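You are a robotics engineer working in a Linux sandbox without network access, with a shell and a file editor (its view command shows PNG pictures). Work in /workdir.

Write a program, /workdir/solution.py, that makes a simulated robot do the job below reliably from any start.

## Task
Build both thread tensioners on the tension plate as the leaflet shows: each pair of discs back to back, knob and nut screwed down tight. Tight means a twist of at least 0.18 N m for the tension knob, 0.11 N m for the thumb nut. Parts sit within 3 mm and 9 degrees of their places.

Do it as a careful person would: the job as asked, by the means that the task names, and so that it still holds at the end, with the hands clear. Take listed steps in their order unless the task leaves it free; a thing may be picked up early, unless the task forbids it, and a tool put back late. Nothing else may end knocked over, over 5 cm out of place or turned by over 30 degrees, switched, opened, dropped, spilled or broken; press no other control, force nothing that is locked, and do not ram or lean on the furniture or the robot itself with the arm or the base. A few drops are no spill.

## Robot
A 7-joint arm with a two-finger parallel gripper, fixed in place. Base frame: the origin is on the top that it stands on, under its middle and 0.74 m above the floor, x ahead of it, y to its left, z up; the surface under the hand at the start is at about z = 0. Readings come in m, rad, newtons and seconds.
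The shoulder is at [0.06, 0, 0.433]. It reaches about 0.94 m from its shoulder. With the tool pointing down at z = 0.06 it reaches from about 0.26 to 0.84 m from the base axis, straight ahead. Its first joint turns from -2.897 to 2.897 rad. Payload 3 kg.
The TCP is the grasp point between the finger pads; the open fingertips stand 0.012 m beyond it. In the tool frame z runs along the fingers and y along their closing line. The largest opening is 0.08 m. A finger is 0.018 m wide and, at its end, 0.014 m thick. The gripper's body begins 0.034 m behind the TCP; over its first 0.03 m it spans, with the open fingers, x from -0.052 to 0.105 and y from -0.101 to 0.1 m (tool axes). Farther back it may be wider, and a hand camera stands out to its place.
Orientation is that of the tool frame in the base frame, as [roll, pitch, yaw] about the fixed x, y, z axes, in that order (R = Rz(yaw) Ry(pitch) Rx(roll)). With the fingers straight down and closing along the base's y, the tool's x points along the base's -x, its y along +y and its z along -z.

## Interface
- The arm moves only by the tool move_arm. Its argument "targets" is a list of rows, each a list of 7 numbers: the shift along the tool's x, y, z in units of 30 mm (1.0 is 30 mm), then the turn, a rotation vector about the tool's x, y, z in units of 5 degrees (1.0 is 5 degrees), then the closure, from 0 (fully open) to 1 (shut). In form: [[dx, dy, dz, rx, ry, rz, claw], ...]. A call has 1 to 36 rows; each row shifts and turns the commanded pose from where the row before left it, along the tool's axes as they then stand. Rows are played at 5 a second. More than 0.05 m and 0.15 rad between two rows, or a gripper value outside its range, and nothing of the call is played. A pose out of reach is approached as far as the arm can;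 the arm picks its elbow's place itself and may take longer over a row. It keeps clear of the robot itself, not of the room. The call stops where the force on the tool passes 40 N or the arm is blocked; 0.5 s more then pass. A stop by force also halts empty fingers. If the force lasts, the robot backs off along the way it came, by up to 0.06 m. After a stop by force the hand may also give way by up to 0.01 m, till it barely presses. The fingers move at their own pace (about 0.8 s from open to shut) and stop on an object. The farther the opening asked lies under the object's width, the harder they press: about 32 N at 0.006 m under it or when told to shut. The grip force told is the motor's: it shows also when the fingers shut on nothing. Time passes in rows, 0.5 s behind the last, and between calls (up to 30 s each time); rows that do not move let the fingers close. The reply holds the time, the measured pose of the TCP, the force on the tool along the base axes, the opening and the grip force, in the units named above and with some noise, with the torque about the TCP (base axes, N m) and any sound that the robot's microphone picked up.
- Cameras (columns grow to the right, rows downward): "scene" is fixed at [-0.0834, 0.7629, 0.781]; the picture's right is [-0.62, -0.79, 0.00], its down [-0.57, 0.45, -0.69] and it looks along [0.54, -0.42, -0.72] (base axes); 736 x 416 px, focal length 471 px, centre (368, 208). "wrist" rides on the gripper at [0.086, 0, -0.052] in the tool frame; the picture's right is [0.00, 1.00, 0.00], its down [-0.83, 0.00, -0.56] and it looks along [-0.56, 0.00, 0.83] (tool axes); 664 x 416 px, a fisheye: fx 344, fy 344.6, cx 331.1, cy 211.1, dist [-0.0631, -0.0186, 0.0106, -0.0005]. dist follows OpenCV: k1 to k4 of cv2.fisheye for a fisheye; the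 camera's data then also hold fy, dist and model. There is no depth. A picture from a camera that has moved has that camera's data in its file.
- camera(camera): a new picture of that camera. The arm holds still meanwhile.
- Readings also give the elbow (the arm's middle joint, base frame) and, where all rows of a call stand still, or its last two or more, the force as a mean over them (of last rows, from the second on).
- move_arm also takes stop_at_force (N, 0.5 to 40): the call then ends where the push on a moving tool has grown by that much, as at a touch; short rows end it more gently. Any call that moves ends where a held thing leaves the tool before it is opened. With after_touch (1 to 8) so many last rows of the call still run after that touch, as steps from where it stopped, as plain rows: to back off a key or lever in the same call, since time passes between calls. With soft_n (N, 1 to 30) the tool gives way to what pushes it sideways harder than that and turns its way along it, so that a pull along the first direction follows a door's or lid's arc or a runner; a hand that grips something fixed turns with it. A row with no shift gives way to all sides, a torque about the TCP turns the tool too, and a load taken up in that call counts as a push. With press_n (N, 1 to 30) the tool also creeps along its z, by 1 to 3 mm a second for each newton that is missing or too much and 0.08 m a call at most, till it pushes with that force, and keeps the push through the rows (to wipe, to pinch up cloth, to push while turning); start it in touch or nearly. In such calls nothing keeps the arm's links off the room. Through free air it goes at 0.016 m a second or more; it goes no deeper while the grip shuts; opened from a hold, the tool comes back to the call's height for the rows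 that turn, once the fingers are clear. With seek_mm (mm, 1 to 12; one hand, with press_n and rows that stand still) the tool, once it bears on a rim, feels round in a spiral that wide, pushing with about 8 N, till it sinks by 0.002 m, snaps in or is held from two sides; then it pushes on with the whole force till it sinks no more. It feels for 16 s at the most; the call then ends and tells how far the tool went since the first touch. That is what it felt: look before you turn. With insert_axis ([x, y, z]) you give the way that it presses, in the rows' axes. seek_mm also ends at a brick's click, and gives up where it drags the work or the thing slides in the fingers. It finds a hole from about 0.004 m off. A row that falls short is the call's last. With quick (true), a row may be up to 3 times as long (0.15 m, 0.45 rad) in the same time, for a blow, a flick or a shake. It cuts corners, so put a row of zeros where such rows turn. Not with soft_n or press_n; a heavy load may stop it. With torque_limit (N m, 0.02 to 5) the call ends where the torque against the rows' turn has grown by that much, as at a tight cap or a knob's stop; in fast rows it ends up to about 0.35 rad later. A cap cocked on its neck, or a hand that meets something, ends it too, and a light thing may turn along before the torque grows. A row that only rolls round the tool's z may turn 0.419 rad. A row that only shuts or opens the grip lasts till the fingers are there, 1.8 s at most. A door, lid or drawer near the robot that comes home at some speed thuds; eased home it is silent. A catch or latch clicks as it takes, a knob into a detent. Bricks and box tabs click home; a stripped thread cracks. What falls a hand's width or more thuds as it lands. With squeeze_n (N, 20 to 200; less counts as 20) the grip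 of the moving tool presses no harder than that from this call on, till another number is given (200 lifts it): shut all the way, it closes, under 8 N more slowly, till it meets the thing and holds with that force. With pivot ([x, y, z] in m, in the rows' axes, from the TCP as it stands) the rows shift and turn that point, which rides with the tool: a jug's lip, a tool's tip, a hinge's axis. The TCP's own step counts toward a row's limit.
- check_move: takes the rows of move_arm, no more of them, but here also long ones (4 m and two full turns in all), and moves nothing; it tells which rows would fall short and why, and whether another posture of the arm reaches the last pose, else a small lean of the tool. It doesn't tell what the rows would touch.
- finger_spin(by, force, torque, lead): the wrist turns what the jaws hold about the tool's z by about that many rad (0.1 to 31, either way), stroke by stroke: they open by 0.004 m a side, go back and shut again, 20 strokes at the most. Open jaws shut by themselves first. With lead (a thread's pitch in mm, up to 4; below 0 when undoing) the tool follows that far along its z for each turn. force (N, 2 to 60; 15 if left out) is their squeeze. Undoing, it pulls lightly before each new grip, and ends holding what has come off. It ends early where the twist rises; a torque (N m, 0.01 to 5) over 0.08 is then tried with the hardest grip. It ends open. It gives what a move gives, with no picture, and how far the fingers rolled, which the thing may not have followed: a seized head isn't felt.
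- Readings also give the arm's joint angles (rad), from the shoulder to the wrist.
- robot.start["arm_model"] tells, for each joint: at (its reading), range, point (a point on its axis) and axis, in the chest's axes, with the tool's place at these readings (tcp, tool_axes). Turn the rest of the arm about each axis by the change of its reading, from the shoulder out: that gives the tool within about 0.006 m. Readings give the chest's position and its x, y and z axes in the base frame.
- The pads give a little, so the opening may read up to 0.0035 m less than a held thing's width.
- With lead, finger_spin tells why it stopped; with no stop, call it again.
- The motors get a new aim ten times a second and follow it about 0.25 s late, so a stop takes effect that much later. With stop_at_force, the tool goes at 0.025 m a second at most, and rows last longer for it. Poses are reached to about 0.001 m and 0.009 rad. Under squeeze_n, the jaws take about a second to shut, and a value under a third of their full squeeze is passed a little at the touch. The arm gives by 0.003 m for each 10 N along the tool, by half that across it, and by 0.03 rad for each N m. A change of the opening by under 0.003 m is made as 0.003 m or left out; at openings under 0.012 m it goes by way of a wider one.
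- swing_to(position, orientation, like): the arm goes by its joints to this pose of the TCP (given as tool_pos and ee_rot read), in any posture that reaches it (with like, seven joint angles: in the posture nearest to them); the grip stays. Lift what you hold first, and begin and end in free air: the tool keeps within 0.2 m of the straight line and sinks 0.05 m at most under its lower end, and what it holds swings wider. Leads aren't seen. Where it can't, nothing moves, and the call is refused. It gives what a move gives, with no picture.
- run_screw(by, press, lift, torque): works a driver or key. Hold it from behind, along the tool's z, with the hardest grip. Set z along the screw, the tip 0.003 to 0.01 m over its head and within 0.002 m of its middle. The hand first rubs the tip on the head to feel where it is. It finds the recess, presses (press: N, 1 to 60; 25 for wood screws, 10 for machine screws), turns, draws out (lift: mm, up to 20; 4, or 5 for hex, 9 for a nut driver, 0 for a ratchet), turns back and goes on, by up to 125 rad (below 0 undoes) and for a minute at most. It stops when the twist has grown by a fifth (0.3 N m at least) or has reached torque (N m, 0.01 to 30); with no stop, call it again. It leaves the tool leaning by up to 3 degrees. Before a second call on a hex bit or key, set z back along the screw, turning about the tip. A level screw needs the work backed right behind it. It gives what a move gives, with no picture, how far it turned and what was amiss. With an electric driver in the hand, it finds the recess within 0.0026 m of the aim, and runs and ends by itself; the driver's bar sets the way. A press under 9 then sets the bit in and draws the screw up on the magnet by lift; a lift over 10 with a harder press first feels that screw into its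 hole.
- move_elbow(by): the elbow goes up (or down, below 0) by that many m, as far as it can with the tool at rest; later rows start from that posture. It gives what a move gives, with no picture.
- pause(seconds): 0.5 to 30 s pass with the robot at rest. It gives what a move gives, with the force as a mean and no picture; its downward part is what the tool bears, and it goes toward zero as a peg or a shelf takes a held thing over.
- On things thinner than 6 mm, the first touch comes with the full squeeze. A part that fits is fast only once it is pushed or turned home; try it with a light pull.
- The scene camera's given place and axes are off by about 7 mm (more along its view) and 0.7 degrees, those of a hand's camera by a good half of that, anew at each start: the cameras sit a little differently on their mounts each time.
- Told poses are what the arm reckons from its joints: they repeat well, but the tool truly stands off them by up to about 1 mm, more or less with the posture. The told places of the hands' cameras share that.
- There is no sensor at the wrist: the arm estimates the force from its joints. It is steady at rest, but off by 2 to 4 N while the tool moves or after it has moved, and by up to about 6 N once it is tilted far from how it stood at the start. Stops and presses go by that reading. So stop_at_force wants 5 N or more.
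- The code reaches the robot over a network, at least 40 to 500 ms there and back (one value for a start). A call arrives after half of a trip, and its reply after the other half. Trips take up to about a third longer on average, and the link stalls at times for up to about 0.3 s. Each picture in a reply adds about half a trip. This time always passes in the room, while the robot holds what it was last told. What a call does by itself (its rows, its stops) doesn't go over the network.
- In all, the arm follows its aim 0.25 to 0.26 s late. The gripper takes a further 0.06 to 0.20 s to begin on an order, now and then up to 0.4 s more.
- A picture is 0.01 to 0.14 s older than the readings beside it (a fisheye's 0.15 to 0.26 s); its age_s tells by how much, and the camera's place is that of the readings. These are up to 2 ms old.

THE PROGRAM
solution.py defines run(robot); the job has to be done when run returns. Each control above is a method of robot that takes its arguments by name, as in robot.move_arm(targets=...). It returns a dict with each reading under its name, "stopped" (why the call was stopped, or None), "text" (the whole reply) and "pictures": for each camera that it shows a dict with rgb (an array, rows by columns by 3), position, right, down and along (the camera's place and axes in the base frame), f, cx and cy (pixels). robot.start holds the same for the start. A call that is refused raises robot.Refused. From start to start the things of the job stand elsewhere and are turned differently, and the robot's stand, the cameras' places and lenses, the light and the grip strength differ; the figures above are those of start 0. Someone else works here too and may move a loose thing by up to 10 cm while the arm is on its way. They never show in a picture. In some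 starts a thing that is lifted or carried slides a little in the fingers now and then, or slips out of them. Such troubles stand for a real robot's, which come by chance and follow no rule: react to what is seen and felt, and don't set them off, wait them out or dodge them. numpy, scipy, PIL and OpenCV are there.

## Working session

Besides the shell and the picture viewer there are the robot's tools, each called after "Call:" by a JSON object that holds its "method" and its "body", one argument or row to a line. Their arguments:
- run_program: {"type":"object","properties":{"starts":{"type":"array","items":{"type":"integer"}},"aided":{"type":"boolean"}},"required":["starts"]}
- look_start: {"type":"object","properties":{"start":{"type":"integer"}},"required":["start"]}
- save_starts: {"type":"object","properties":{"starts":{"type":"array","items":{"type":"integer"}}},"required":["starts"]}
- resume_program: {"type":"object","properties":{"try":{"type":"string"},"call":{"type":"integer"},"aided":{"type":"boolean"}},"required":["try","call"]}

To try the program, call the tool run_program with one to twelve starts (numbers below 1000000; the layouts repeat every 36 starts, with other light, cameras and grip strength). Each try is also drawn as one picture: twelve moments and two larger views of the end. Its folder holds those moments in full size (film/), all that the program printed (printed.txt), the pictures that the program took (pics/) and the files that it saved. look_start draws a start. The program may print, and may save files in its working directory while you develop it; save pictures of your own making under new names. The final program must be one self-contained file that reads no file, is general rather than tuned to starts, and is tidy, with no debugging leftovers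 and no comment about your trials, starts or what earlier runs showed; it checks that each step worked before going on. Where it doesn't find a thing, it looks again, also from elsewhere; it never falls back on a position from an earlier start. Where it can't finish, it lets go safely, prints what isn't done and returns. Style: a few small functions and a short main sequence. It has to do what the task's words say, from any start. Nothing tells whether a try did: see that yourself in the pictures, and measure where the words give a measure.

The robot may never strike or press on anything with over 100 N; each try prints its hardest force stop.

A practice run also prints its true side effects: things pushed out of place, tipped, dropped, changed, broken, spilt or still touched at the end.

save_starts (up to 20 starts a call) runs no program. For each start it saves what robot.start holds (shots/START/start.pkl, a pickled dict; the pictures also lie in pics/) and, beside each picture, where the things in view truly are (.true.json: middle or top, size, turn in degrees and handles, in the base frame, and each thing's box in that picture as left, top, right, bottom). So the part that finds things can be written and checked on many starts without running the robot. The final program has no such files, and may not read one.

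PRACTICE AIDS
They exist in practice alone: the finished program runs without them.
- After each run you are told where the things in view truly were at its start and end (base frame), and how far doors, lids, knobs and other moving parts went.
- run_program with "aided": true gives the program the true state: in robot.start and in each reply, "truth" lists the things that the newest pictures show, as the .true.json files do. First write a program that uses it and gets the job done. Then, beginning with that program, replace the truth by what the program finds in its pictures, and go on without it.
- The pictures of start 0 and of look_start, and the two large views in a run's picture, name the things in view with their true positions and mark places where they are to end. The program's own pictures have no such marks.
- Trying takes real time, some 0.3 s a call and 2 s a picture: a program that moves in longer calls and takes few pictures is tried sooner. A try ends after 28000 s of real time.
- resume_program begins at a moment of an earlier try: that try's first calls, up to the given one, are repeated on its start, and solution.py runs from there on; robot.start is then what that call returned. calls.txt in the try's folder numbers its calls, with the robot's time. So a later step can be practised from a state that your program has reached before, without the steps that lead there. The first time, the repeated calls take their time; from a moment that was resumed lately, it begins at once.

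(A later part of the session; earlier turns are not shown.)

```bash
cd /workdir && cat src/e_arm.py src/f_setup.py
```

```text
# ---------------------------------------------------------------- the room around the arm

def link_frames(joints):
    """The places and axes of the forearm's end and of the tool, for rows of joint angles."""
    upper = Rotation.from_euler("ZYZ", joints[:, :3])
    fore = upper * Rotation.from_euler("Y", joints[:, 3:4])
    wrist = fore * Rotation.from_euler("Z", joints[:, 4:5])
    knuckle = wrist * Rotation.from_euler("Y", joints[:, 5:6])
    tool = knuckle * Rotation.from_euler("Z", joints[:, 6:])
    place = SHOULDER + upper.apply(UPPER_ARM) + fore.apply(FOREARM)
    return (place, wrist.as_matrix()), (place + knuckle.apply(HAND), tool.as_matrix())


def postures(poses):
    """Elbow-up joint angles for each pose, with the wrist swung to many sides; nan if out of range."""
    swing = np.tile(WRIST_SWINGS, len(poses))[:, None]
    poses = np.repeat(poses, len(WRIST_SWINGS), 0)
    tool = axes_of(poses)
    z, out = tool[:, :, 2], poses[:, :3] - SHOULDER
    x = unit(np.cross(np.cross(UP, out - HAND[2] * z), z))
    x = np.cos(swing) * x + np.sin(swing) * np.cross(z, x)
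    knuckle = Rotation.from_matrix(np.stack([x, np.cross(z, x), z], -1))
    wx, wy, wz = (knuckle.inv().apply(out) - HAND).T
    a, b = np.linalg.norm([UPPER_ARM, FOREARM], axis=1)
    side = np.sign(np.cos(swing[:, 0]))
    with np.errstate(invalid="ignore"):
        q4 = np.arccos((wx ** 2 + wy ** 2 + wz ** 2 - a * a - b * b) / (2 * a * b))
        q4 += np.arcsin(UPPER_ARM[0] / a) - np.arcsin(FOREARM[0] / b)
        along = FOREARM[2] + UPPER_ARM[0] * np.sin(q4) + UPPER_ARM[2] * np.cos(q4)
        q6 = -np.arctan2(wx, wz) - side * np.arccos(along / np.hypot(wx, wz))
    q5 = np.arctan2(wy, -wx * np.cos(q6) - wz * np.sin(q6))
    q7 = np.arctan2(-(tool[:, :, 1] * x).sum(1), (tool[:, :, 0] * x).sum(1))
    upper = (knuckle * Rotation.from_euler("YZY", -np.nan_to_num(np.c_[q6, q5, q4], nan=1))).as_matrix()
    lean = np.sign(-upper[:, 2, 0])
    joints = np.c_[np.arctan2(lean * upper[:, 1, 2], lean * upper[:, 0, 2]), lean * np.arccos(upper[:, 2, 2]),
                   np.arctan2(lean * upper[:, 2, 1], -lean * upper[:, 2, 0]), q4, q5, q6, q7]
    joints = JOINTS_LOW + (joints - JOINTS_LOW) % (2 * np.pi)
    joints[~(joints < JOINTS_HIGH).all(1)] = np.nan
    return joints.reshape(-1, len(WRIST_SWINGS), 7)


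def hand_balls(opening):
    """Balls [x, y, z, radius] in the tool's axes that stand for the fingers, hand and cameras."""
    half = opening / 2
    finger = np.vstack([lattice([-0.0092, 0, 0.0092], half + np.array([0, 0.007, 0.014]), [0.012, 0.002, -0.008], [0]),
                        [0, half + 0.016, -0.026, 0.012]])
    return np.vstack([finger, finger * [1, -1, 1, 1],
                      lattice([-0.009, 0.009], np.linspace(-0.09, 0.09, 13), [-0.047], [0.013]),
                      lattice([0], np.linspace(-0.078, 0.078, 7), [-0.078], [0.028]),
                      lattice([-0.046], [-0.018, 0, 0.018], [-0.05, -0.07, -0.09], [0.008]),
                      [[-0.032, 0, -0.062, 0.02], [0.095, 0, -0.063, 0.027], [0.06, 0, -0.085, 0.02]],
                      [[0, 0, -0.13, 0.052], [-0.065, 0, -0.125, 0.035], [0, 0, -0.18, 0.06], [0, 0, -0.24, 0.06]]])


class Room:
    """What is known to stand on the table."""

    def __init__(self):
        self.plate = self.leaflet = None
        self.rise, self.boards = 0, []
        self.things = np.zeros((0, 4))      # upright cylinders [x, y, radius, top]

    def tip(self, post):
        return to_world(self.plate, [post.along, 0, post.top + self.rise])

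    def note(self, centre, radius, top):
        self.things = np.vstack([self.things, [*centre[:2], radius, top]])

    def forget(self, centre, within=0.012):
        self.things = self.things[np.linalg.norm(self.things[:, :2] - centre[:2], axis=1) > within]

    def from_tall(self, points):
        """The distance from the robot's stand and from the leaflet."""
        stand = box_distance(points, [-0.21, -0.135, 0.07], [0.145, 0.213, 0.1])
        column = np.maximum(np.linalg.norm(points[..., :2] - [0.04, 0], axis=-1) - 0.09, points[..., 2] - 0.3)
        if self.leaflet is None:
            return np.minimum(column, points[..., 2] - LEAFLET_TOP)
        local = to_local(self.leaflet, points)
        leaflet = np.maximum(box_distance(local, [-LEAFLET_HALF, 0, -1], [LEAFLET_HALF, 0.2, LEAFLET_TOP]),
                             local @ unit(np.array([0, -LEAFLET_TOP, LEAFLET_LEAN])))
        return np.minimum.reduce([stand, column, leaflet - 0.008])

    def from_floor(self, points):
        """The distance from the table, the peg boards and the plate with its tabs."""
        slabs = [(board, BOARD_HALF + 0.003, BOARD_Z) for board in self.boards]
        if self.plate is not None:
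            slabs += [(self.plate, PLINTH_HALF, SHEET_Z), (self.plate, np.array([0.115, 0.011]), 0.005)]
        return np.minimum.reduce([points[..., 2]] + [box_distance(to_local(footing, points), [*-half, -1], [*half, top])
                                                     for footing, half, top in slabs])

    def from_things(self, points):
        """The distance from the parts, pegs, posts and the thread guide."""
        if self.plate is None:
            return points[..., 2]
        fixed = [[*self.tip(post)[:2], 0.008, post.top + 0.002] for post in (MAIN, PRE)]
        fixed.append([*to_world(self.plate, [-0.005, 0.026, 0])[:2], 0.006, 0.056])
        x, y, radius, top = np.vstack([self.things, fixed]).T
        distance = np.full(points.shape[:-1], 1.0)
        low = points[..., 2] < 0.16
        p = points[low][:, None]
        distance[low] = np.maximum(np.hypot(p[..., 0] - x, p[..., 1] - y) - radius, p[..., 2] - top).min(-1)
        return distance

    def clearance(self, places, axes, balls):
        """For each placing of the balls, their least gap to what is known here."""
        points = places[:, None] + balls[:, :3] @ axes.swapaxes(1, 2)
        distance = np.minimum.reduce([self.from_tall(points), self.from_floor(points), self.from_things(points)])
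        return (distance - balls[:, 3]).min(1)

    def in_sight(self, eyes, points):
        """Whether the stand, the leaflet and the plate leave the lines of sight free."""
        free = True
        for share in np.linspace(0.15, 0.9, 11) ** 2:
            way = points + share * (eyes - points)
            plinth = box_distance(to_local(self.plate, way), [*-PLINTH_HALF, -1], [*PLINTH_HALF, SHEET_Z])
            free = free & (self.from_tall(way) > 0.004) & (plinth > 0)
        return free


# ---------------------------------------------------------------- moving

def drawn_in(pose, height, level):
    """A pose above this one; with level, upright and in the middle of the arm's reach."""
    out = pose[:2] - SHOULDER[:2]
    place = SHOULDER[:2] + unit(out) * np.clip(np.linalg.norm(out), 0.34, 0.66) if level else pose[:2]
    return np.r_[place, max(pose[2], height), pose[3], pose[4:] * (not level)]


class Arm:
    """The robot's controls in poses, kept clear of the room."""

    def __init__(self, robot):
        self.robot, self.state, self.room = robot, robot.start, Room()
        self.opening, self.mount = OPEN, np.zeros(6)

    @property
    def pose(self):
        return pose_from(self.state["tool_pos"], Rotation.from_euler("xyz", self.state["ee_rot"]).as_matrix())

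    @property
    def joints(self):
        return np.array(self.state["joint angles"])

    def rows(self, by, step=0.04, rest=0):
        count, claw = int(np.linalg.norm(by) / step) + 1, 1 - self.opening / OPEN
        row = np.r_[by @ axes_of(self.pose) / count / 0.03, 0, 0, 0, claw].tolist()
        return [row] * count + [[0] * 6 + row[6:]] * rest

    def can_shift(self, by):
        return "would fall short" not in self.robot.check_move(targets=self.rows(by, 0.015))

    def shift(self, by, step=0.02, rest=0, touch=None):
        """Moves the tool in a straight line. With touch (N), tells whether that push ended the move."""
        options = {"stop_at_force": touch} if touch else {}
        self.state = self.robot.move_arm(targets=self.rows(by, step, rest), **options)
        if self.state["stopped"] and not touch:
            raise Trouble(self.state["stopped"])
        return bool(self.state["stopped"])

    def settle(self, place, within=0.0003):
        """Takes out what is left of the error in the tool's place."""
        for _ in range(5):
            error = place - self.pose[:3]
            if np.linalg.norm(error * [1, 1, 0.4]) < within:
                break
            self.shift(error)

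    def jaws(self, opening):
        """Sets the opening (0 shuts) and gives the width reached."""
        self.opening = min(opening, OPEN)
        self.shift(np.zeros(3), rest=1)
        return self.state["width"]

    def gaps(self, joints):
        """For each posture, the least gap between the hand or forearm and the room."""
        wrist, tool = link_frames(joints)
        return np.minimum(self.room.clearance(*wrist, FOREARM_BALLS),
                          self.room.clearance(*tool, hand_balls(self.state["width"])))

    def ranked(self, poses, costs, gap, opening=OPEN):
        """The poses that are in reach and leave the gap, as (index, joints), the cheapest first."""
        free = np.flatnonzero(self.room.clearance(poses[:, :3], axes_of(poses), hand_balls(opening)) > gap)
        if not len(free):
            return []
        joints = postures(poses[free])
        good = ~np.isnan(joints[..., 0])
        strain = np.full(good.shape, np.inf)
        if good.any():
            q = joints[good]
            slack = np.minimum(q - JOINTS_LOW, JOINTS_HIGH - q).min(1)
            room = self.room.clearance(*link_frames(q)[0], FOREARM_BALLS)
            strain[good] = (0.3 * abs(q[:, 2]) + 0.15 * q[:, 4] ** 2 + 0.04 * abs(q - self.joints).max(1)
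                            + 2 * np.maximum(0.15 - slack, 0) + 10 * np.maximum(0.03 - room, 0)
                            + np.where(room > 0.005, 0, np.inf))
        total = costs[free] + strain.min(1)
        return [(free[i], joints[i, strain[i].argmin()]) for i in np.argsort(total) if np.isfinite(total[i])]

    def swing_time(self, start, end, margin):
        """A measure of how long the swing between two postures takes; inf if it is not clear."""
        path = np.linspace(start, end, int(abs(end - start) @ [25, 25, 15, 15, 8, 8, 6]) + 3)
        places = link_frames(path)[1][0]
        stray = np.linalg.norm(places - np.linspace(places[0], places[-1], len(path)), axis=1).max()
        sag = places[[0, -1], 2].min() - places[:, 2].min()
        clear = stray < 0.17 and sag < 0.035 and self.gaps(path).min() > margin
        return 1 + abs(end - start).max() if clear else np.inf

    def route(self, goal):
        """Postures that lead to the goal posture clear of the room, or none."""
        stops = [self.joints, goal]
        margin = min(0.015, self.gaps(np.array(stops)).min() - 0.003)
        if np.isfinite(self.swing_time(*stops, margin)):
            return [goal]
        for end, height, level in product(stops[:2], (0.14, 0.22, 0.34), (False, True)):
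            place, axes = link_frames(end[None])[1]
            above = postures(drawn_in(pose_from(place[0], axes[0]), height, level)[None])[0]
            if not np.isnan(above).all():
                stops.append(above[np.nanargmin(abs(above - end).sum(1))])
        times = [[self.swing_time(a, b, margin) if i < j else np.inf for j, b in enumerate(stops)]
                 for i, a in enumerate(stops)]
        onward = shortest_path(np.array(times), directed=False, indices=1, return_predecessors=True)[1]
        route, at = [], onward[0]
        while at >= 0:
            route.append(stops[at])
            at = onward[at]
        return route

    def go(self, goal):
        """Swings to a posture; tells whether there was a way."""
        route = self.route(goal)
        for joints in route:
            place, axes = link_frames(joints[None])[1]
            try:
                self.state = self.robot.swing_to(position=place[0].tolist(), like=joints.tolist(),
                                                 orientation=Rotation.from_matrix(axes[0]).as_euler("xyz").tolist())
            except self.robot.Refused:
                return False
            if self.state["stopped"]:
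                raise Trouble(self.state["stopped"])
        return bool(route)

    def picture(self):
        self.state = self.robot.pause(seconds=0.5)
        picture = self.robot.camera(camera="wrist")["pictures"]["wrist"]
        return View(picture, self.pose, self.state["width"], self.mount)

    def look_at(self, point, distance, headings=None, elevation=1.3):
        """A picture of the point from about that distance and elevation, near one of the headings."""
        heading, pitch, aside, scale = lattice(np.radians(np.arange(-180, 180, 15)), [0, 0.3, 0.6],
                                               [-0.3, 0, 0.15], [1, 1.25, 1.6]).T
        poses = np.c_[np.zeros((len(pitch), 3)), heading, pitch, 0 * pitch]
        axes = axes_of(poses)
        rays = np.einsum("nij,nj->ni", axes @ CAMERA_AXES, np.c_[0 * aside, np.sin(aside), np.cos(aside)])
        eyes = point - rays * distance * scale[:, None]
        poses[:, :3] = eyes - axes @ CAMERA_PLACE
        costs = abs(np.arcsin(-rays[:, 2]) - elevation) + 0.5 * abs(aside) + 0.3 * pitch + scale
        if headings is not None:
            costs += 0.7 * np.arccos(np.cos(heading[:, None] - headings).max(1))
        if self.room.leaflet is not None:
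            costs[~self.room.in_sight(eyes, point)] = np.inf
        for _, joints in self.ranked(poses, costs, 0.018)[:12]:
            if self.go(joints):
                return self.picture()
        raise Trouble("there is no clear way to look there")


# ---------------------------------------------------------------- getting to know the place

def plate_outline(view, plate, rise, with_posts):
    corners = np.c_[SHEET_HALF * [[1, 1], [1, -1], [-1, -1], [-1, 1]], np.full(4, SHEET_Z)]
    pieces = [line(corners[i - 1], corners[i], 24) for i in range(4)]
    eye = to_local(plate, view.place)
    for post in (MAIN, PRE)[:2 * with_posts]:
        foot, neck, tip = (np.array([post.along, 0, z]) for z in (SHEET_Z, BOSS_Z, post.top - CHAMFER))
        pieces += cylinder(eye, foot, neck, post.boss_radius)[:2] + cylinder(eye, neck, tip, post.radius)[::2]
    outline = np.vstack(pieces)
    return np.c_[to_world(plate, outline[:, :3]) + rise * UP, to_world([0, 0, plate[2]], outline[:, 3:])]


def pads_outline(view):
    """The edges of the dark finger pads."""
    pieces = []
    for side in (-1, 1):
        inner, outer = side * (view.width / 2 + 0.0015), side * (view.width / 2 + PAD_THICK)
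        corners = [[PAD_HALF, inner, PAD_END], [PAD_HALF, outer, PAD_END], [PAD_HALF, outer, PAD_START],
                   [-PAD_HALF, outer, PAD_START], [-PAD_HALF, inner, PAD_START]]
        pieces += [line(corners[i], corners[i + 1], 8) for i in (0, 1, 3)]
    outline = np.vstack(pieces)
    return np.c_[outline[:, :3] @ view.tool.T + view.pose[:3], outline[:, 3:] @ view.tool.T]


def find_plate(arm):
    """Finds the plate and the leaflet roughly, from high up."""
    scene = View(arm.robot.camera(camera="scene")["pictures"]["scene"])
    guesses = [footing for _, footing in plate_guesses(scene, [0.35, 0], 0.6, 0.006)]
    for guess in guesses + [0.55 * np.array([np.cos(a), np.sin(a)]) for a in (0, 0.6, 1.2, -0.6, -1.2)]:
        with suppress(Trouble):
            view = arm.look_at(np.r_[guess[:2], SHEET_Z], 0.38, elevation=1.45)
            score, plate = plate_guesses(view, guess, 0.3, 0.003)[0]
            if score > 0.6:
                leaflet = find_leaflet([scene, view], plate)
                views = [view, arm.look_at(np.r_[leaflet[:2], 0], 0.45, [leaflet[2] + np.pi / 2])]
                arm.room.leaflet = leaflet = find_leaflet([scene, *views], plate)
                arm.room.plate = plate + [0, 0, np.pi * (np.cos(leaflet[2] - plate[2]) < 0)]
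                return
    raise Trouble("the tension plate is not to be seen")


def measure_plate(arm):
    """Measures the plate's place, and with it how the hand camera sits, from several sides."""
    room = arm.room
    centre = to_world(room.plate, [0, 0, BOSS_Z])
    outward = np.arctan2(centre[1], centre[0] - SHOULDER[0])
    views = [arm.look_at(centre, 0.16, [outward + twist], elevation)
             for twist, elevation in ((-1.5, 1.0), (-0.4, 1.5), (0.7, 1.0), (1.8, 1.3), (2.9, 1.0))]
    for view in views:
        view.pads = pads_outline(view)

    def model(view, numbers, with_posts):
        view.remount(numbers[:6])
        outline = plate_outline(view, numbers[6:9], numbers[9], with_posts)
        return np.vstack([outline, view.pads]), np.r_[view.shows(outline[:, :3]), np.ones(len(view.pads))]

    numbers = np.r_[arm.mount, room.plate, 0]
    spread = np.array([0.004] * 3 + [0.007] * 3 + [0.01, 0.01, 0.05, 0.001])
    for with_posts, reaches in ((False, (24, 16, 10, 6, 4)), (True, (3, 2, 2))):
        numbers, share = fit_edges(views, partial(model, with_posts=with_posts), numbers, spread, reaches)
    print("plate", numbers.round(4), share)
    if share < 0.6:
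        raise Trouble("the plate could not be measured")
    arm.mount, room.plate, room.rise = numbers[:6], numbers[6:9], numbers[9]


def overview(arm):
    """Pictures of the table all around the plate."""
    views = []
    for x, y in [(0.12, -0.12), (0.36, -0.12), (0.36, 0.14), (0.12, 0.08)] + \
                [(-0.12, 0.08), (-0.36, 0.14), (-0.36, -0.12), (-0.12, -0.12)]:
        with suppress(Trouble):
            views.append(arm.look_at(to_world(arm.room.plate, [x, y, 0]), 0.32))
    return views
```

```bash
cd /workdir && cat dev/lib.py dev/collect.py dev/hook.py dev/t10.py dev/t14.py
```

```text
import pickle,json,glob,sys,time,os
os.chdir('/workdir')
for _f in sorted(glob.glob('/workdir/src/[a-z]_*.py')): exec(compile(open(_f).read(),_f,'exec'))
np.set_printoptions(suppress=True,linewidth=200,precision=4)
def rundir(n):
    a=str(n).split(":"); return sorted(glob.glob(f"runs/{int(a[0]):03d}_start"+(a[1] if len(a)>1 else "*")))[0]
def load(n,sel=lambda m:True):
    d=rundir(n); M=pickle.load(open(d+'/meta.pkl','rb')); F=sorted(glob.glob(d+'/pics/*_wrist.png'),key=lambda f:int(f.split('/')[-1].split('_')[0]))[-len(M):]
    out=[]
    for i,(m,f) in enumerate(zip(M,F)):
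        m['i']=i
        if sel(m):
            v=View(dict(m['lens'],rgb=cv2.imread(f)[:,:,::-1].copy()),m['pose'],m['width'],m['mount']); v.m=m; out.append(v)
    return out
def room_of(m):
    r=Room(); r.__dict__.update(m['room']); return r
def truth(s):
    T={}
    for c in ('scene','wrist'):
        for t in json.load(open(f'shots/{s}/pics/000_{c}.true.json'))['things']: T[(t['name'],tuple(t['centre']))]=t
    return list(T.values())
def bgr(v,gamma=.75): return (255*(v.lens['rgb'][:,:,::-1]/255.)**gamma).astype(np.uint8)
def crop(v,X,w=50,h=50,k=3,draw=None,text=None,flip=True):
    c=np.clip(v.pixels(np.array(X,float)).round().astype(int),-100,[760,510])
    im=cv2.copyMakeBorder(bgr(v),400,400,400,400,0)[c[1]+400-h:c[1]+400+h,c[0]+400-w:c[0]+400+w]
    im=cv2.resize(im,None,fx=k,fy=k,interpolation=cv2.INTER_CUBIC)
    if draw is not None:
        for q in (v.pixels(draw[:,:3])-c+[w,h]+.5)*k-.5: cv2.circle(im,tuple(int(a) for a in q.round()),0 if k<3 else 1,(0,255,0),-1)
    im=np.ascontiguousarray(im[::-1,::-1]) if flip else im
    if text:
        for j,t in enumerate(str(text).split('\n')): cv2.putText(im,t,(2,11+12*j),0,.38,(0,0,0),3);cv2.putText(im,t,(2,11+12*j),0,.38,(0,255,255),1)
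    return im
def full(v,draw=None,k=1,text=None):
    im=bgr(v).copy()
    if k!=1: im=cv2.resize(im,None,fx=k,fy=k,interpolation=cv2.INTER_AREA)
    if draw is not None:
        for q in v.pixels(draw[:,:3])*k: cv2.circle(im,tuple(int(a) for a in q.round()),1,(0,255,0),-1)
    if text: cv2.putText(im,str(text),(2,12),0,.45,(0,255,255),1)
    return im
def grid(ims,n,path='v/a.png'):
    ims=list(ims)
    while len(ims)%n: ims.append(ims[0]*0)
    cv2.imwrite(path,np.vstack([np.hstack(ims[i:i+n]) for i in range(0,len(ims),n)]))
RUNS='12 13:1 13:4 13:8 13:21 13:33 14:5 14:7 14:10 14:19 14:20 14:22 14:24 14:29 14:30 15:6 15:13 15:18 15:15 15:32'.split()
def all_truth(r):
    T={}
    for m in pickle.load(open(rundir(r)+'/meta.pkl','rb')):
        for t in m['truth']: T[t['name'],t['tilt']>170 if 'board' not in t['name'] else t['yaw']]=t
    return list(T.values())
def is_part(t): return t['size'][0]<.05 and any(k in t['name'] for k in('felt','disc','collar','spring','ring','knob','nut'))
def kind_of(t):
    n=t['name']; d=t['tilt']>90
    return {'felt washer':FELT,'large tension disc':LARGE_DOME if d else LARGE_DISH,'small tension disc':SMALL_DOME if d else SMALL_DISH,'pressure collar':COLLAR,'large coil spring':LARGE_SPRING,'small coil spring':SMALL_SPRING,'scale ring':RING,'tension knob':KNOB,'thumb nut':NUT}[n]
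def white_of(V,room):
    P=to_world(room.plate,lattice(np.linspace(-.08,.08,20),np.linspace(-.033,.033,9),[.028]))
    return np.median(np.vstack([sample(v.tint,v.remount(V[-1].m['mount']).pixels(P))[v.shows(P)] for v in V if v.m['tag']=='plate']),0)[1:]
def pairs(V):
    D={}
    for v in V:
        if v.m['tag'][0]=='near': D.setdefault(str(v.m['tag'][1]),[]).append(v)
    return [(vs[0].m['tag'][1],vs) for vs in D.values() if len(vs)==2]
def floors_at(room,c):
    d=min(box_distance(to_local(b,np.r_[c[:2],0]),[*-BOARD_HALF,-1],[*BOARD_HALF,1]) for b in room.boards)
    return np.array([0.]*int(d>-.015)+[BOARD_Z]*int(d<.015))
def run(robot):
    arm = Arm(robot)
    arm.shift([0, 0, max(0.38 - arm.pose[2], 0)])
    arm.tag='find'; find_plate(arm)
    print(arm.room.plate, arm.room.leaflet)
    arm.tag='plate'
    try: measure_plate(arm)
    except Trouble as e: print(e)
    arm.tag='survey'; overview(arm)
    T={}
    for m in _META:
        for t in m['truth']: T[t['name'],t['tilt']>170 if 'board' not in t['name'] else t['yaw']]=t
    for t in T.values():
        if 'board' in t['name']: arm.room.boards.append(np.r_[t['centre'][:2],np.radians(t['yaw'])])
        elif t['size'][0]<.05: arm.room.note(t['centre'],.02,.04)
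    rng=np.random.default_rng(0)
    for t in sorted(T.values(),key=lambda t:to_local(arm.room.plate,np.array(t['centre']))[0]):
        if t['size'][0]>.05 or not any(k in t['name'] for k in('felt','disc','collar','spring','ring','knob','nut')): continue
        p=np.array(t['centre'])+rng.normal(0,.003,3); arm.tag=('near',t)
        try:
            v=arm.look_at(p,.14,elevation=1.2)
            tw=v.pose[3]-np.arctan2(p[1],p[0]-.06)
            arm.look_at(p,.14,v.pose[3]+np.array([1.4,-1.4]),elevation=1.0)
        except Trouble as e: print(t['name'],e)

# ======== dev hook
import pickle as _pk, sys as _sys, time as _time, traceback as _tb
np.set_printoptions(suppress=True, linewidth=200, precision=4)
_META = []; _SW = []
_run = run
class _Spy:
    def __init__(s, r): s._r = r; s.last = r.start; s.n = 0
    def __getattr__(s, k):
        f = getattr(s._r, k)
        if k in ('start', 'Refused'): return f
        def g(**a):
            try: out = f(**a); s.n += 1
            except s._r.Refused as e:
                print('REFUSED', k, str(e)[:200], np.round(a.get('like', 0), 2)); raise
            if k == 'swing_to':
                dq = np.array(out['joint angles']) - a['like']
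                _SW.append((abs(np.array(s.last['joint angles']) - a['like']).max(), out['time_s'] - s.last['time_s'], abs(dq).max(), np.linalg.norm(np.array(out['tool_pos']) - a['position']),
                            (Rotation.from_euler('xyz', out['ee_rot']) * Rotation.from_euler('xyz', a['orientation']).inv()).magnitude()))
                if abs(dq).max() > .08: print('POSTURE OFF', s.n, dq.round(2), np.round(a['like'], 2))
            if 'tool_pos' in out: s.last = out
            if k == 'camera': s.shot = out
            return out
        return g
_pic = Arm.picture
def _picture(s):
    v = _pic(s)
    st = [f.name for f in _tb.extract_stack()[-6:-1]]
    _META.append(dict(tag=getattr(s, 'tag', None), stack=st, pose=v.pose, width=v.width, mount=s.mount.copy(), n=s.robot.n,
                      lens={k: x for k, x in v.lens.items() if k != 'rgb'}, truth=s.robot.shot.get('truth'), t=s.state['time_s'],
                      room=_pk.loads(_pk.dumps({k: x for k, x in s.room.__dict__.items() if k in ('plate','leaflet','rise','boards','things')})), q=s.state['joint angles']))
    return v
Arm.picture = _picture
def run(robot):
    t0 = _time.process_time(); w0 = _time.time()
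    spy = _Spy(robot)
    try: _run(spy)
    finally:
        np.save('swings.npy', _SW); _pk.dump(_META, open('meta.pkl', 'wb'))
        print('cpu', round(_time.process_time() - t0), 'wall', round(_time.time() - w0), 'sim', spy.last['time_s'], 'calls', spy.n, 'pics', len(_META))
from lib import *
for r in RUNS:
    V=load(r,lambda m:m['tag'] in('survey','plate','find')); room=room_of(V[-1].m); T=all_truth(r)
    for v in V: v.remount(V[-1].m['mount'])
    t=[t for t in T if t['name']=='leaflet'][0]
    e=lambda f:(*((to_local(f,np.array(t['centre']))[:2]-[0,.0965])*1e3).round().astype(int).tolist(),round((t['yaw']-np.degrees(f[2])+180)%360-180))
    t0=time.time(); f1=refit_leaflet(V[:7],room.leaflet); f2=refit_leaflet(V[7:],room.leaflet)
    g=floor_grid([*room.plate[:2],0],.45,.003,BOARD_Z); t1=time.time()
    L=sum(from_above(v,g)*room.in_sight(v.place,g)[...,None] for v in V[7:]); L/=np.maximum(L[...,3:],1); t2=time.time()
    B=best_footings(board_likeness,L,g,np.radians(np.arange(0,180,3)),3)
    out=[]
    for sc,b in B[:2]:
        tb=min([t for t in T if 'peg board' in t['name']],key=lambda t:np.linalg.norm(t['centre'][:2]-b[:2]))
        out.append((round(float(sc),2),((tb['centre'][:2]-b[:2])*1e3).round().tolist(),round((tb['yaw']-np.degrees(b[2])+90)%180-90)))
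    print(r,e(room.leaflet),e(f1),e(f2),out,round(B[2][0],2),np.diff([t0,t1,t2,time.time()]).round(1))
from lib import *
import collections
np.set_printoptions(precision=2)
S=collections.defaultdict(list); rng=np.random.default_rng(0); t0=time.time()
for r in RUNS:
    V=load(r); room=room_of(V[-1].m); white=white_of(V,room)
    for t,vs in pairs(V):
        k=kind_of(t); c=np.array(t['centre']); m=Matcher(k,vs,white)
        R=m.rough(c+rng.normal(0,.002,3),floors_at(room,c),.009,.0012)
        F=[m.refine(p.centre,p.axis,[.003,.003,.003,.3]) for p in R[:3]]; p=max(F,key=lambda p:p.score)
        e=(p.centre+p.axis*(k.top+k.bottom)/2-c)*1e3; tilt=np.degrees(np.arccos(p.axis[2])); tt=t['tilt'] if k not in(LARGE_DOME,SMALL_DOME) else 180-t['tilt']
        if tt>3 or abs(e).max()>2 or abs(tilt-tt)>8: print(r,k.name,e,round(tilt),tt,np.array([q.score for q in R[:3]]),np.array([q.score for q in F]))
        else: S[k.name].append([*e,tilt,R[0].score,p.score])
for k in S: print(k.ljust(18),np.mean(S[k],0),np.std(S[k],0),np.min(S[k],0)[-2:])
print(time.time()-t0)
```

View /workdir/start0/pics/000_scene.png

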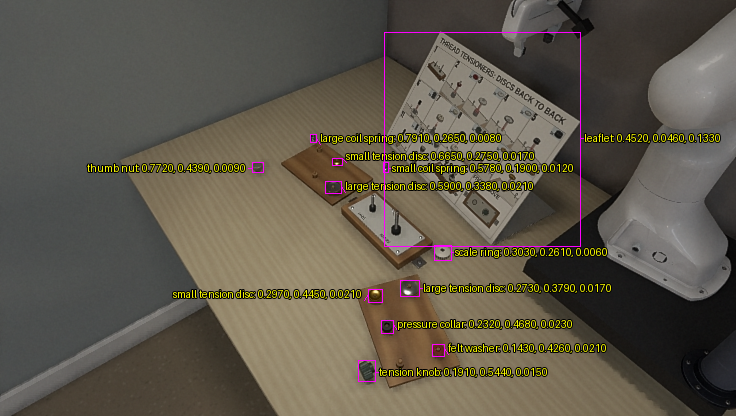

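```bash
cd /workdir && cat dev/t9.py dev/t11.py dev/t16.py; python3 dev/t9.py 12 14:5 14:19 15:18; ls runs
```

```text
from lib import *
ims=[]
for r in sys.argv[1:]:
    V=load(r,lambda m:m['tag']=='survey'); room=room_of(V[0].m)
    g=to_world(room.plate,lattice(np.arange(-.53,.53,.002),np.arange(-.33,.35,.002),[.008])).reshape(530,340,3)
    L=[]
    for v in V:
        seen=v.shows(g)&room.in_sight(v.place,g)&(unit(v.place-g)[...,2]>.55)
        L.append(np.where(seen[...,None],sample(v.rgb,v.pixels(g)),np.nan))
    ims.append(np.nan_to_num(np.nanmedian(L,0)).clip(0,255).astype(np.uint8).transpose(1,0,2)[::-1,:,::-1])
grid(ims,3)
from lib import *
names=sys.argv[1].split(','); ims={n:[] for n in names}
for r in RUNS:
    for v in load(r,lambda m:m['tag'][0]=='near' and any(n in m['tag'][1]['name'] for n in names)):
        t=v.m['tag'][1]
        ims[[n for n in names if n in t['name']][0]].append(crop(v,t['centre'],52,52,1,text=r))
grid([cv2.resize(i,None,fx=1.27,fy=1.27,interpolation=cv2.INTER_CUBIC) for n in names for i in ims[n][:int(sys.argv[2])]],12)
from lib import *
np.set_printoptions(precision=2)
W={}
for r in RUNS[::2]:
    V=load(r,lambda m:m['i']<8); W[r]=white_of(V,room_of(V[-1].m))
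for k in KINDS:
    D=[]
    for r in W:
        for t,vs in pairs(load(r,lambda m:m['tag'][0]=='near' and kind_of(m['tag'][1])==k)):
            if t['tilt'] not in (0,180): continue
            D.append([Matcher(k,vs,W[r]),np.r_[t['centre'][:2],t['foot_top_z'][0]-k.bottom]])
    def mk(x): return k._replace(radius=k.radius+x[0],taper=k.taper+x[0]-x[1],band=k.band+x[3]-x[2],bore=k.bore+x[4],mouths=tuple(np.array(k.mouths)+x[5]-(x[2]+x[3])/2))
    def tot(x):
        s=0; x=x*1e-3
        for m,c in D:
            m.kind=mk(x); s+=m.scores(c+L+[0,0,(x[2]+x[3])/2],UP).max()
        return -s/len(D)+.002e6*x@x
    L=lattice(*[np.linspace(-.0012,.0012,9)]*2,[0])
    o=minimize(tot,np.zeros(6),method='Nelder-Mead',options=dict(initial_simplex=np.vstack([np.zeros(6),-.5*np.eye(6)]),xatol=.05,fatol=1e-3))
    print(k.name.ljust(18),'rlow rhigh zlow zhigh bore mouth',o.x,round(tot(np.zeros(6)),2),round(o.fun,2))
002_start1
004_start2
005_start2
006_start2
007_start2
008_start2
009_start2
010_start2
011_start2
012_start0
013_start1
013_start21
013_start22
013_start33
013_start4
013_start8
014_start10
014_start13
014_start18
014_start19
014_start20
014_start22
014_start24
014_start29
014_start30
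014_start5
014_start6
014_start7
015_start13
015_start15
015_start18
015_start32
015_start6/workdir/dev/t9.py:10: RuntimeWarning: All-NaN slice encountered
  ims.append(np.nan_to_num(np.nanmedian(L,0)).clip(0,255).astype(np.uint8).transpose(1,0,2)[::-1,:,::-1])
```

View /workdir/v/a.png

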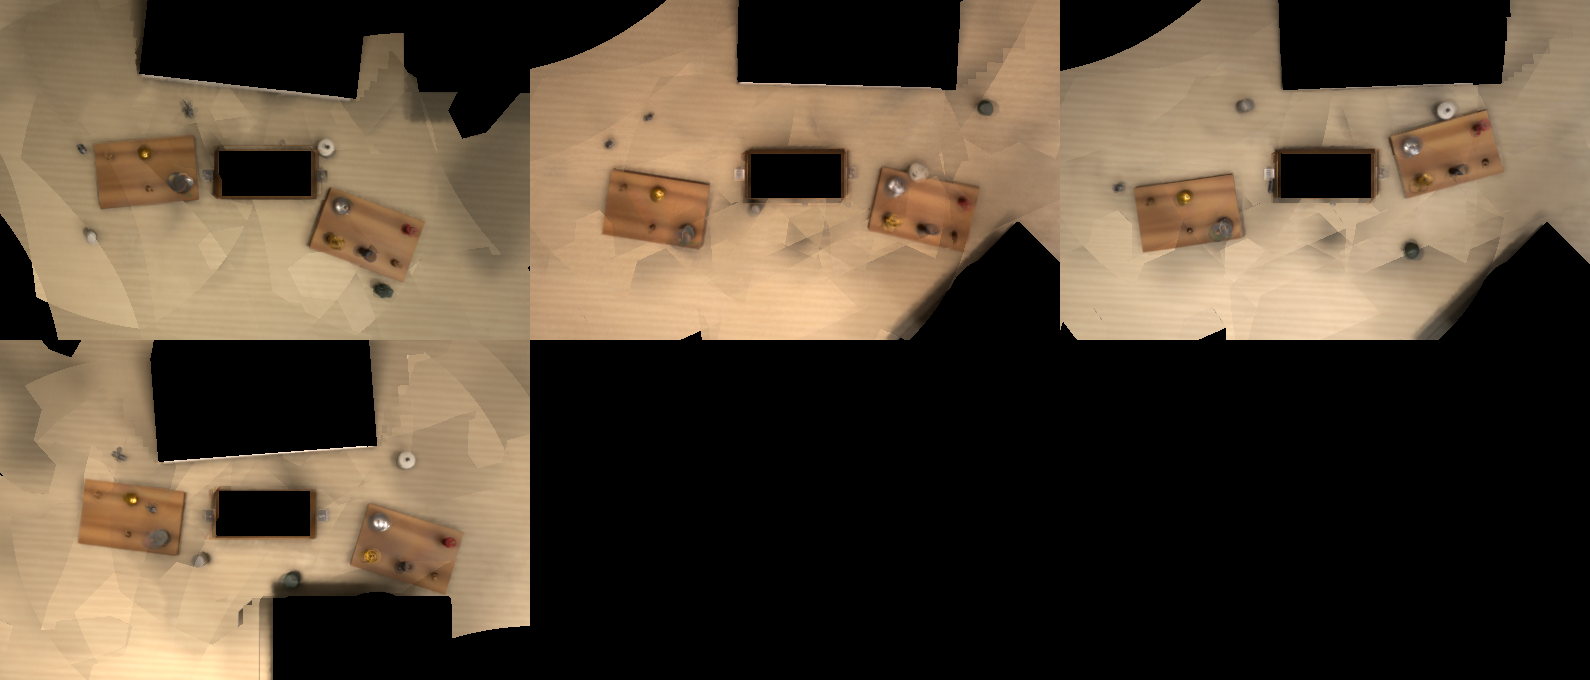

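```bash
cd /workdir && python3 dev/t11.py knob,nut,spring 36
```

```text
(no output)
```

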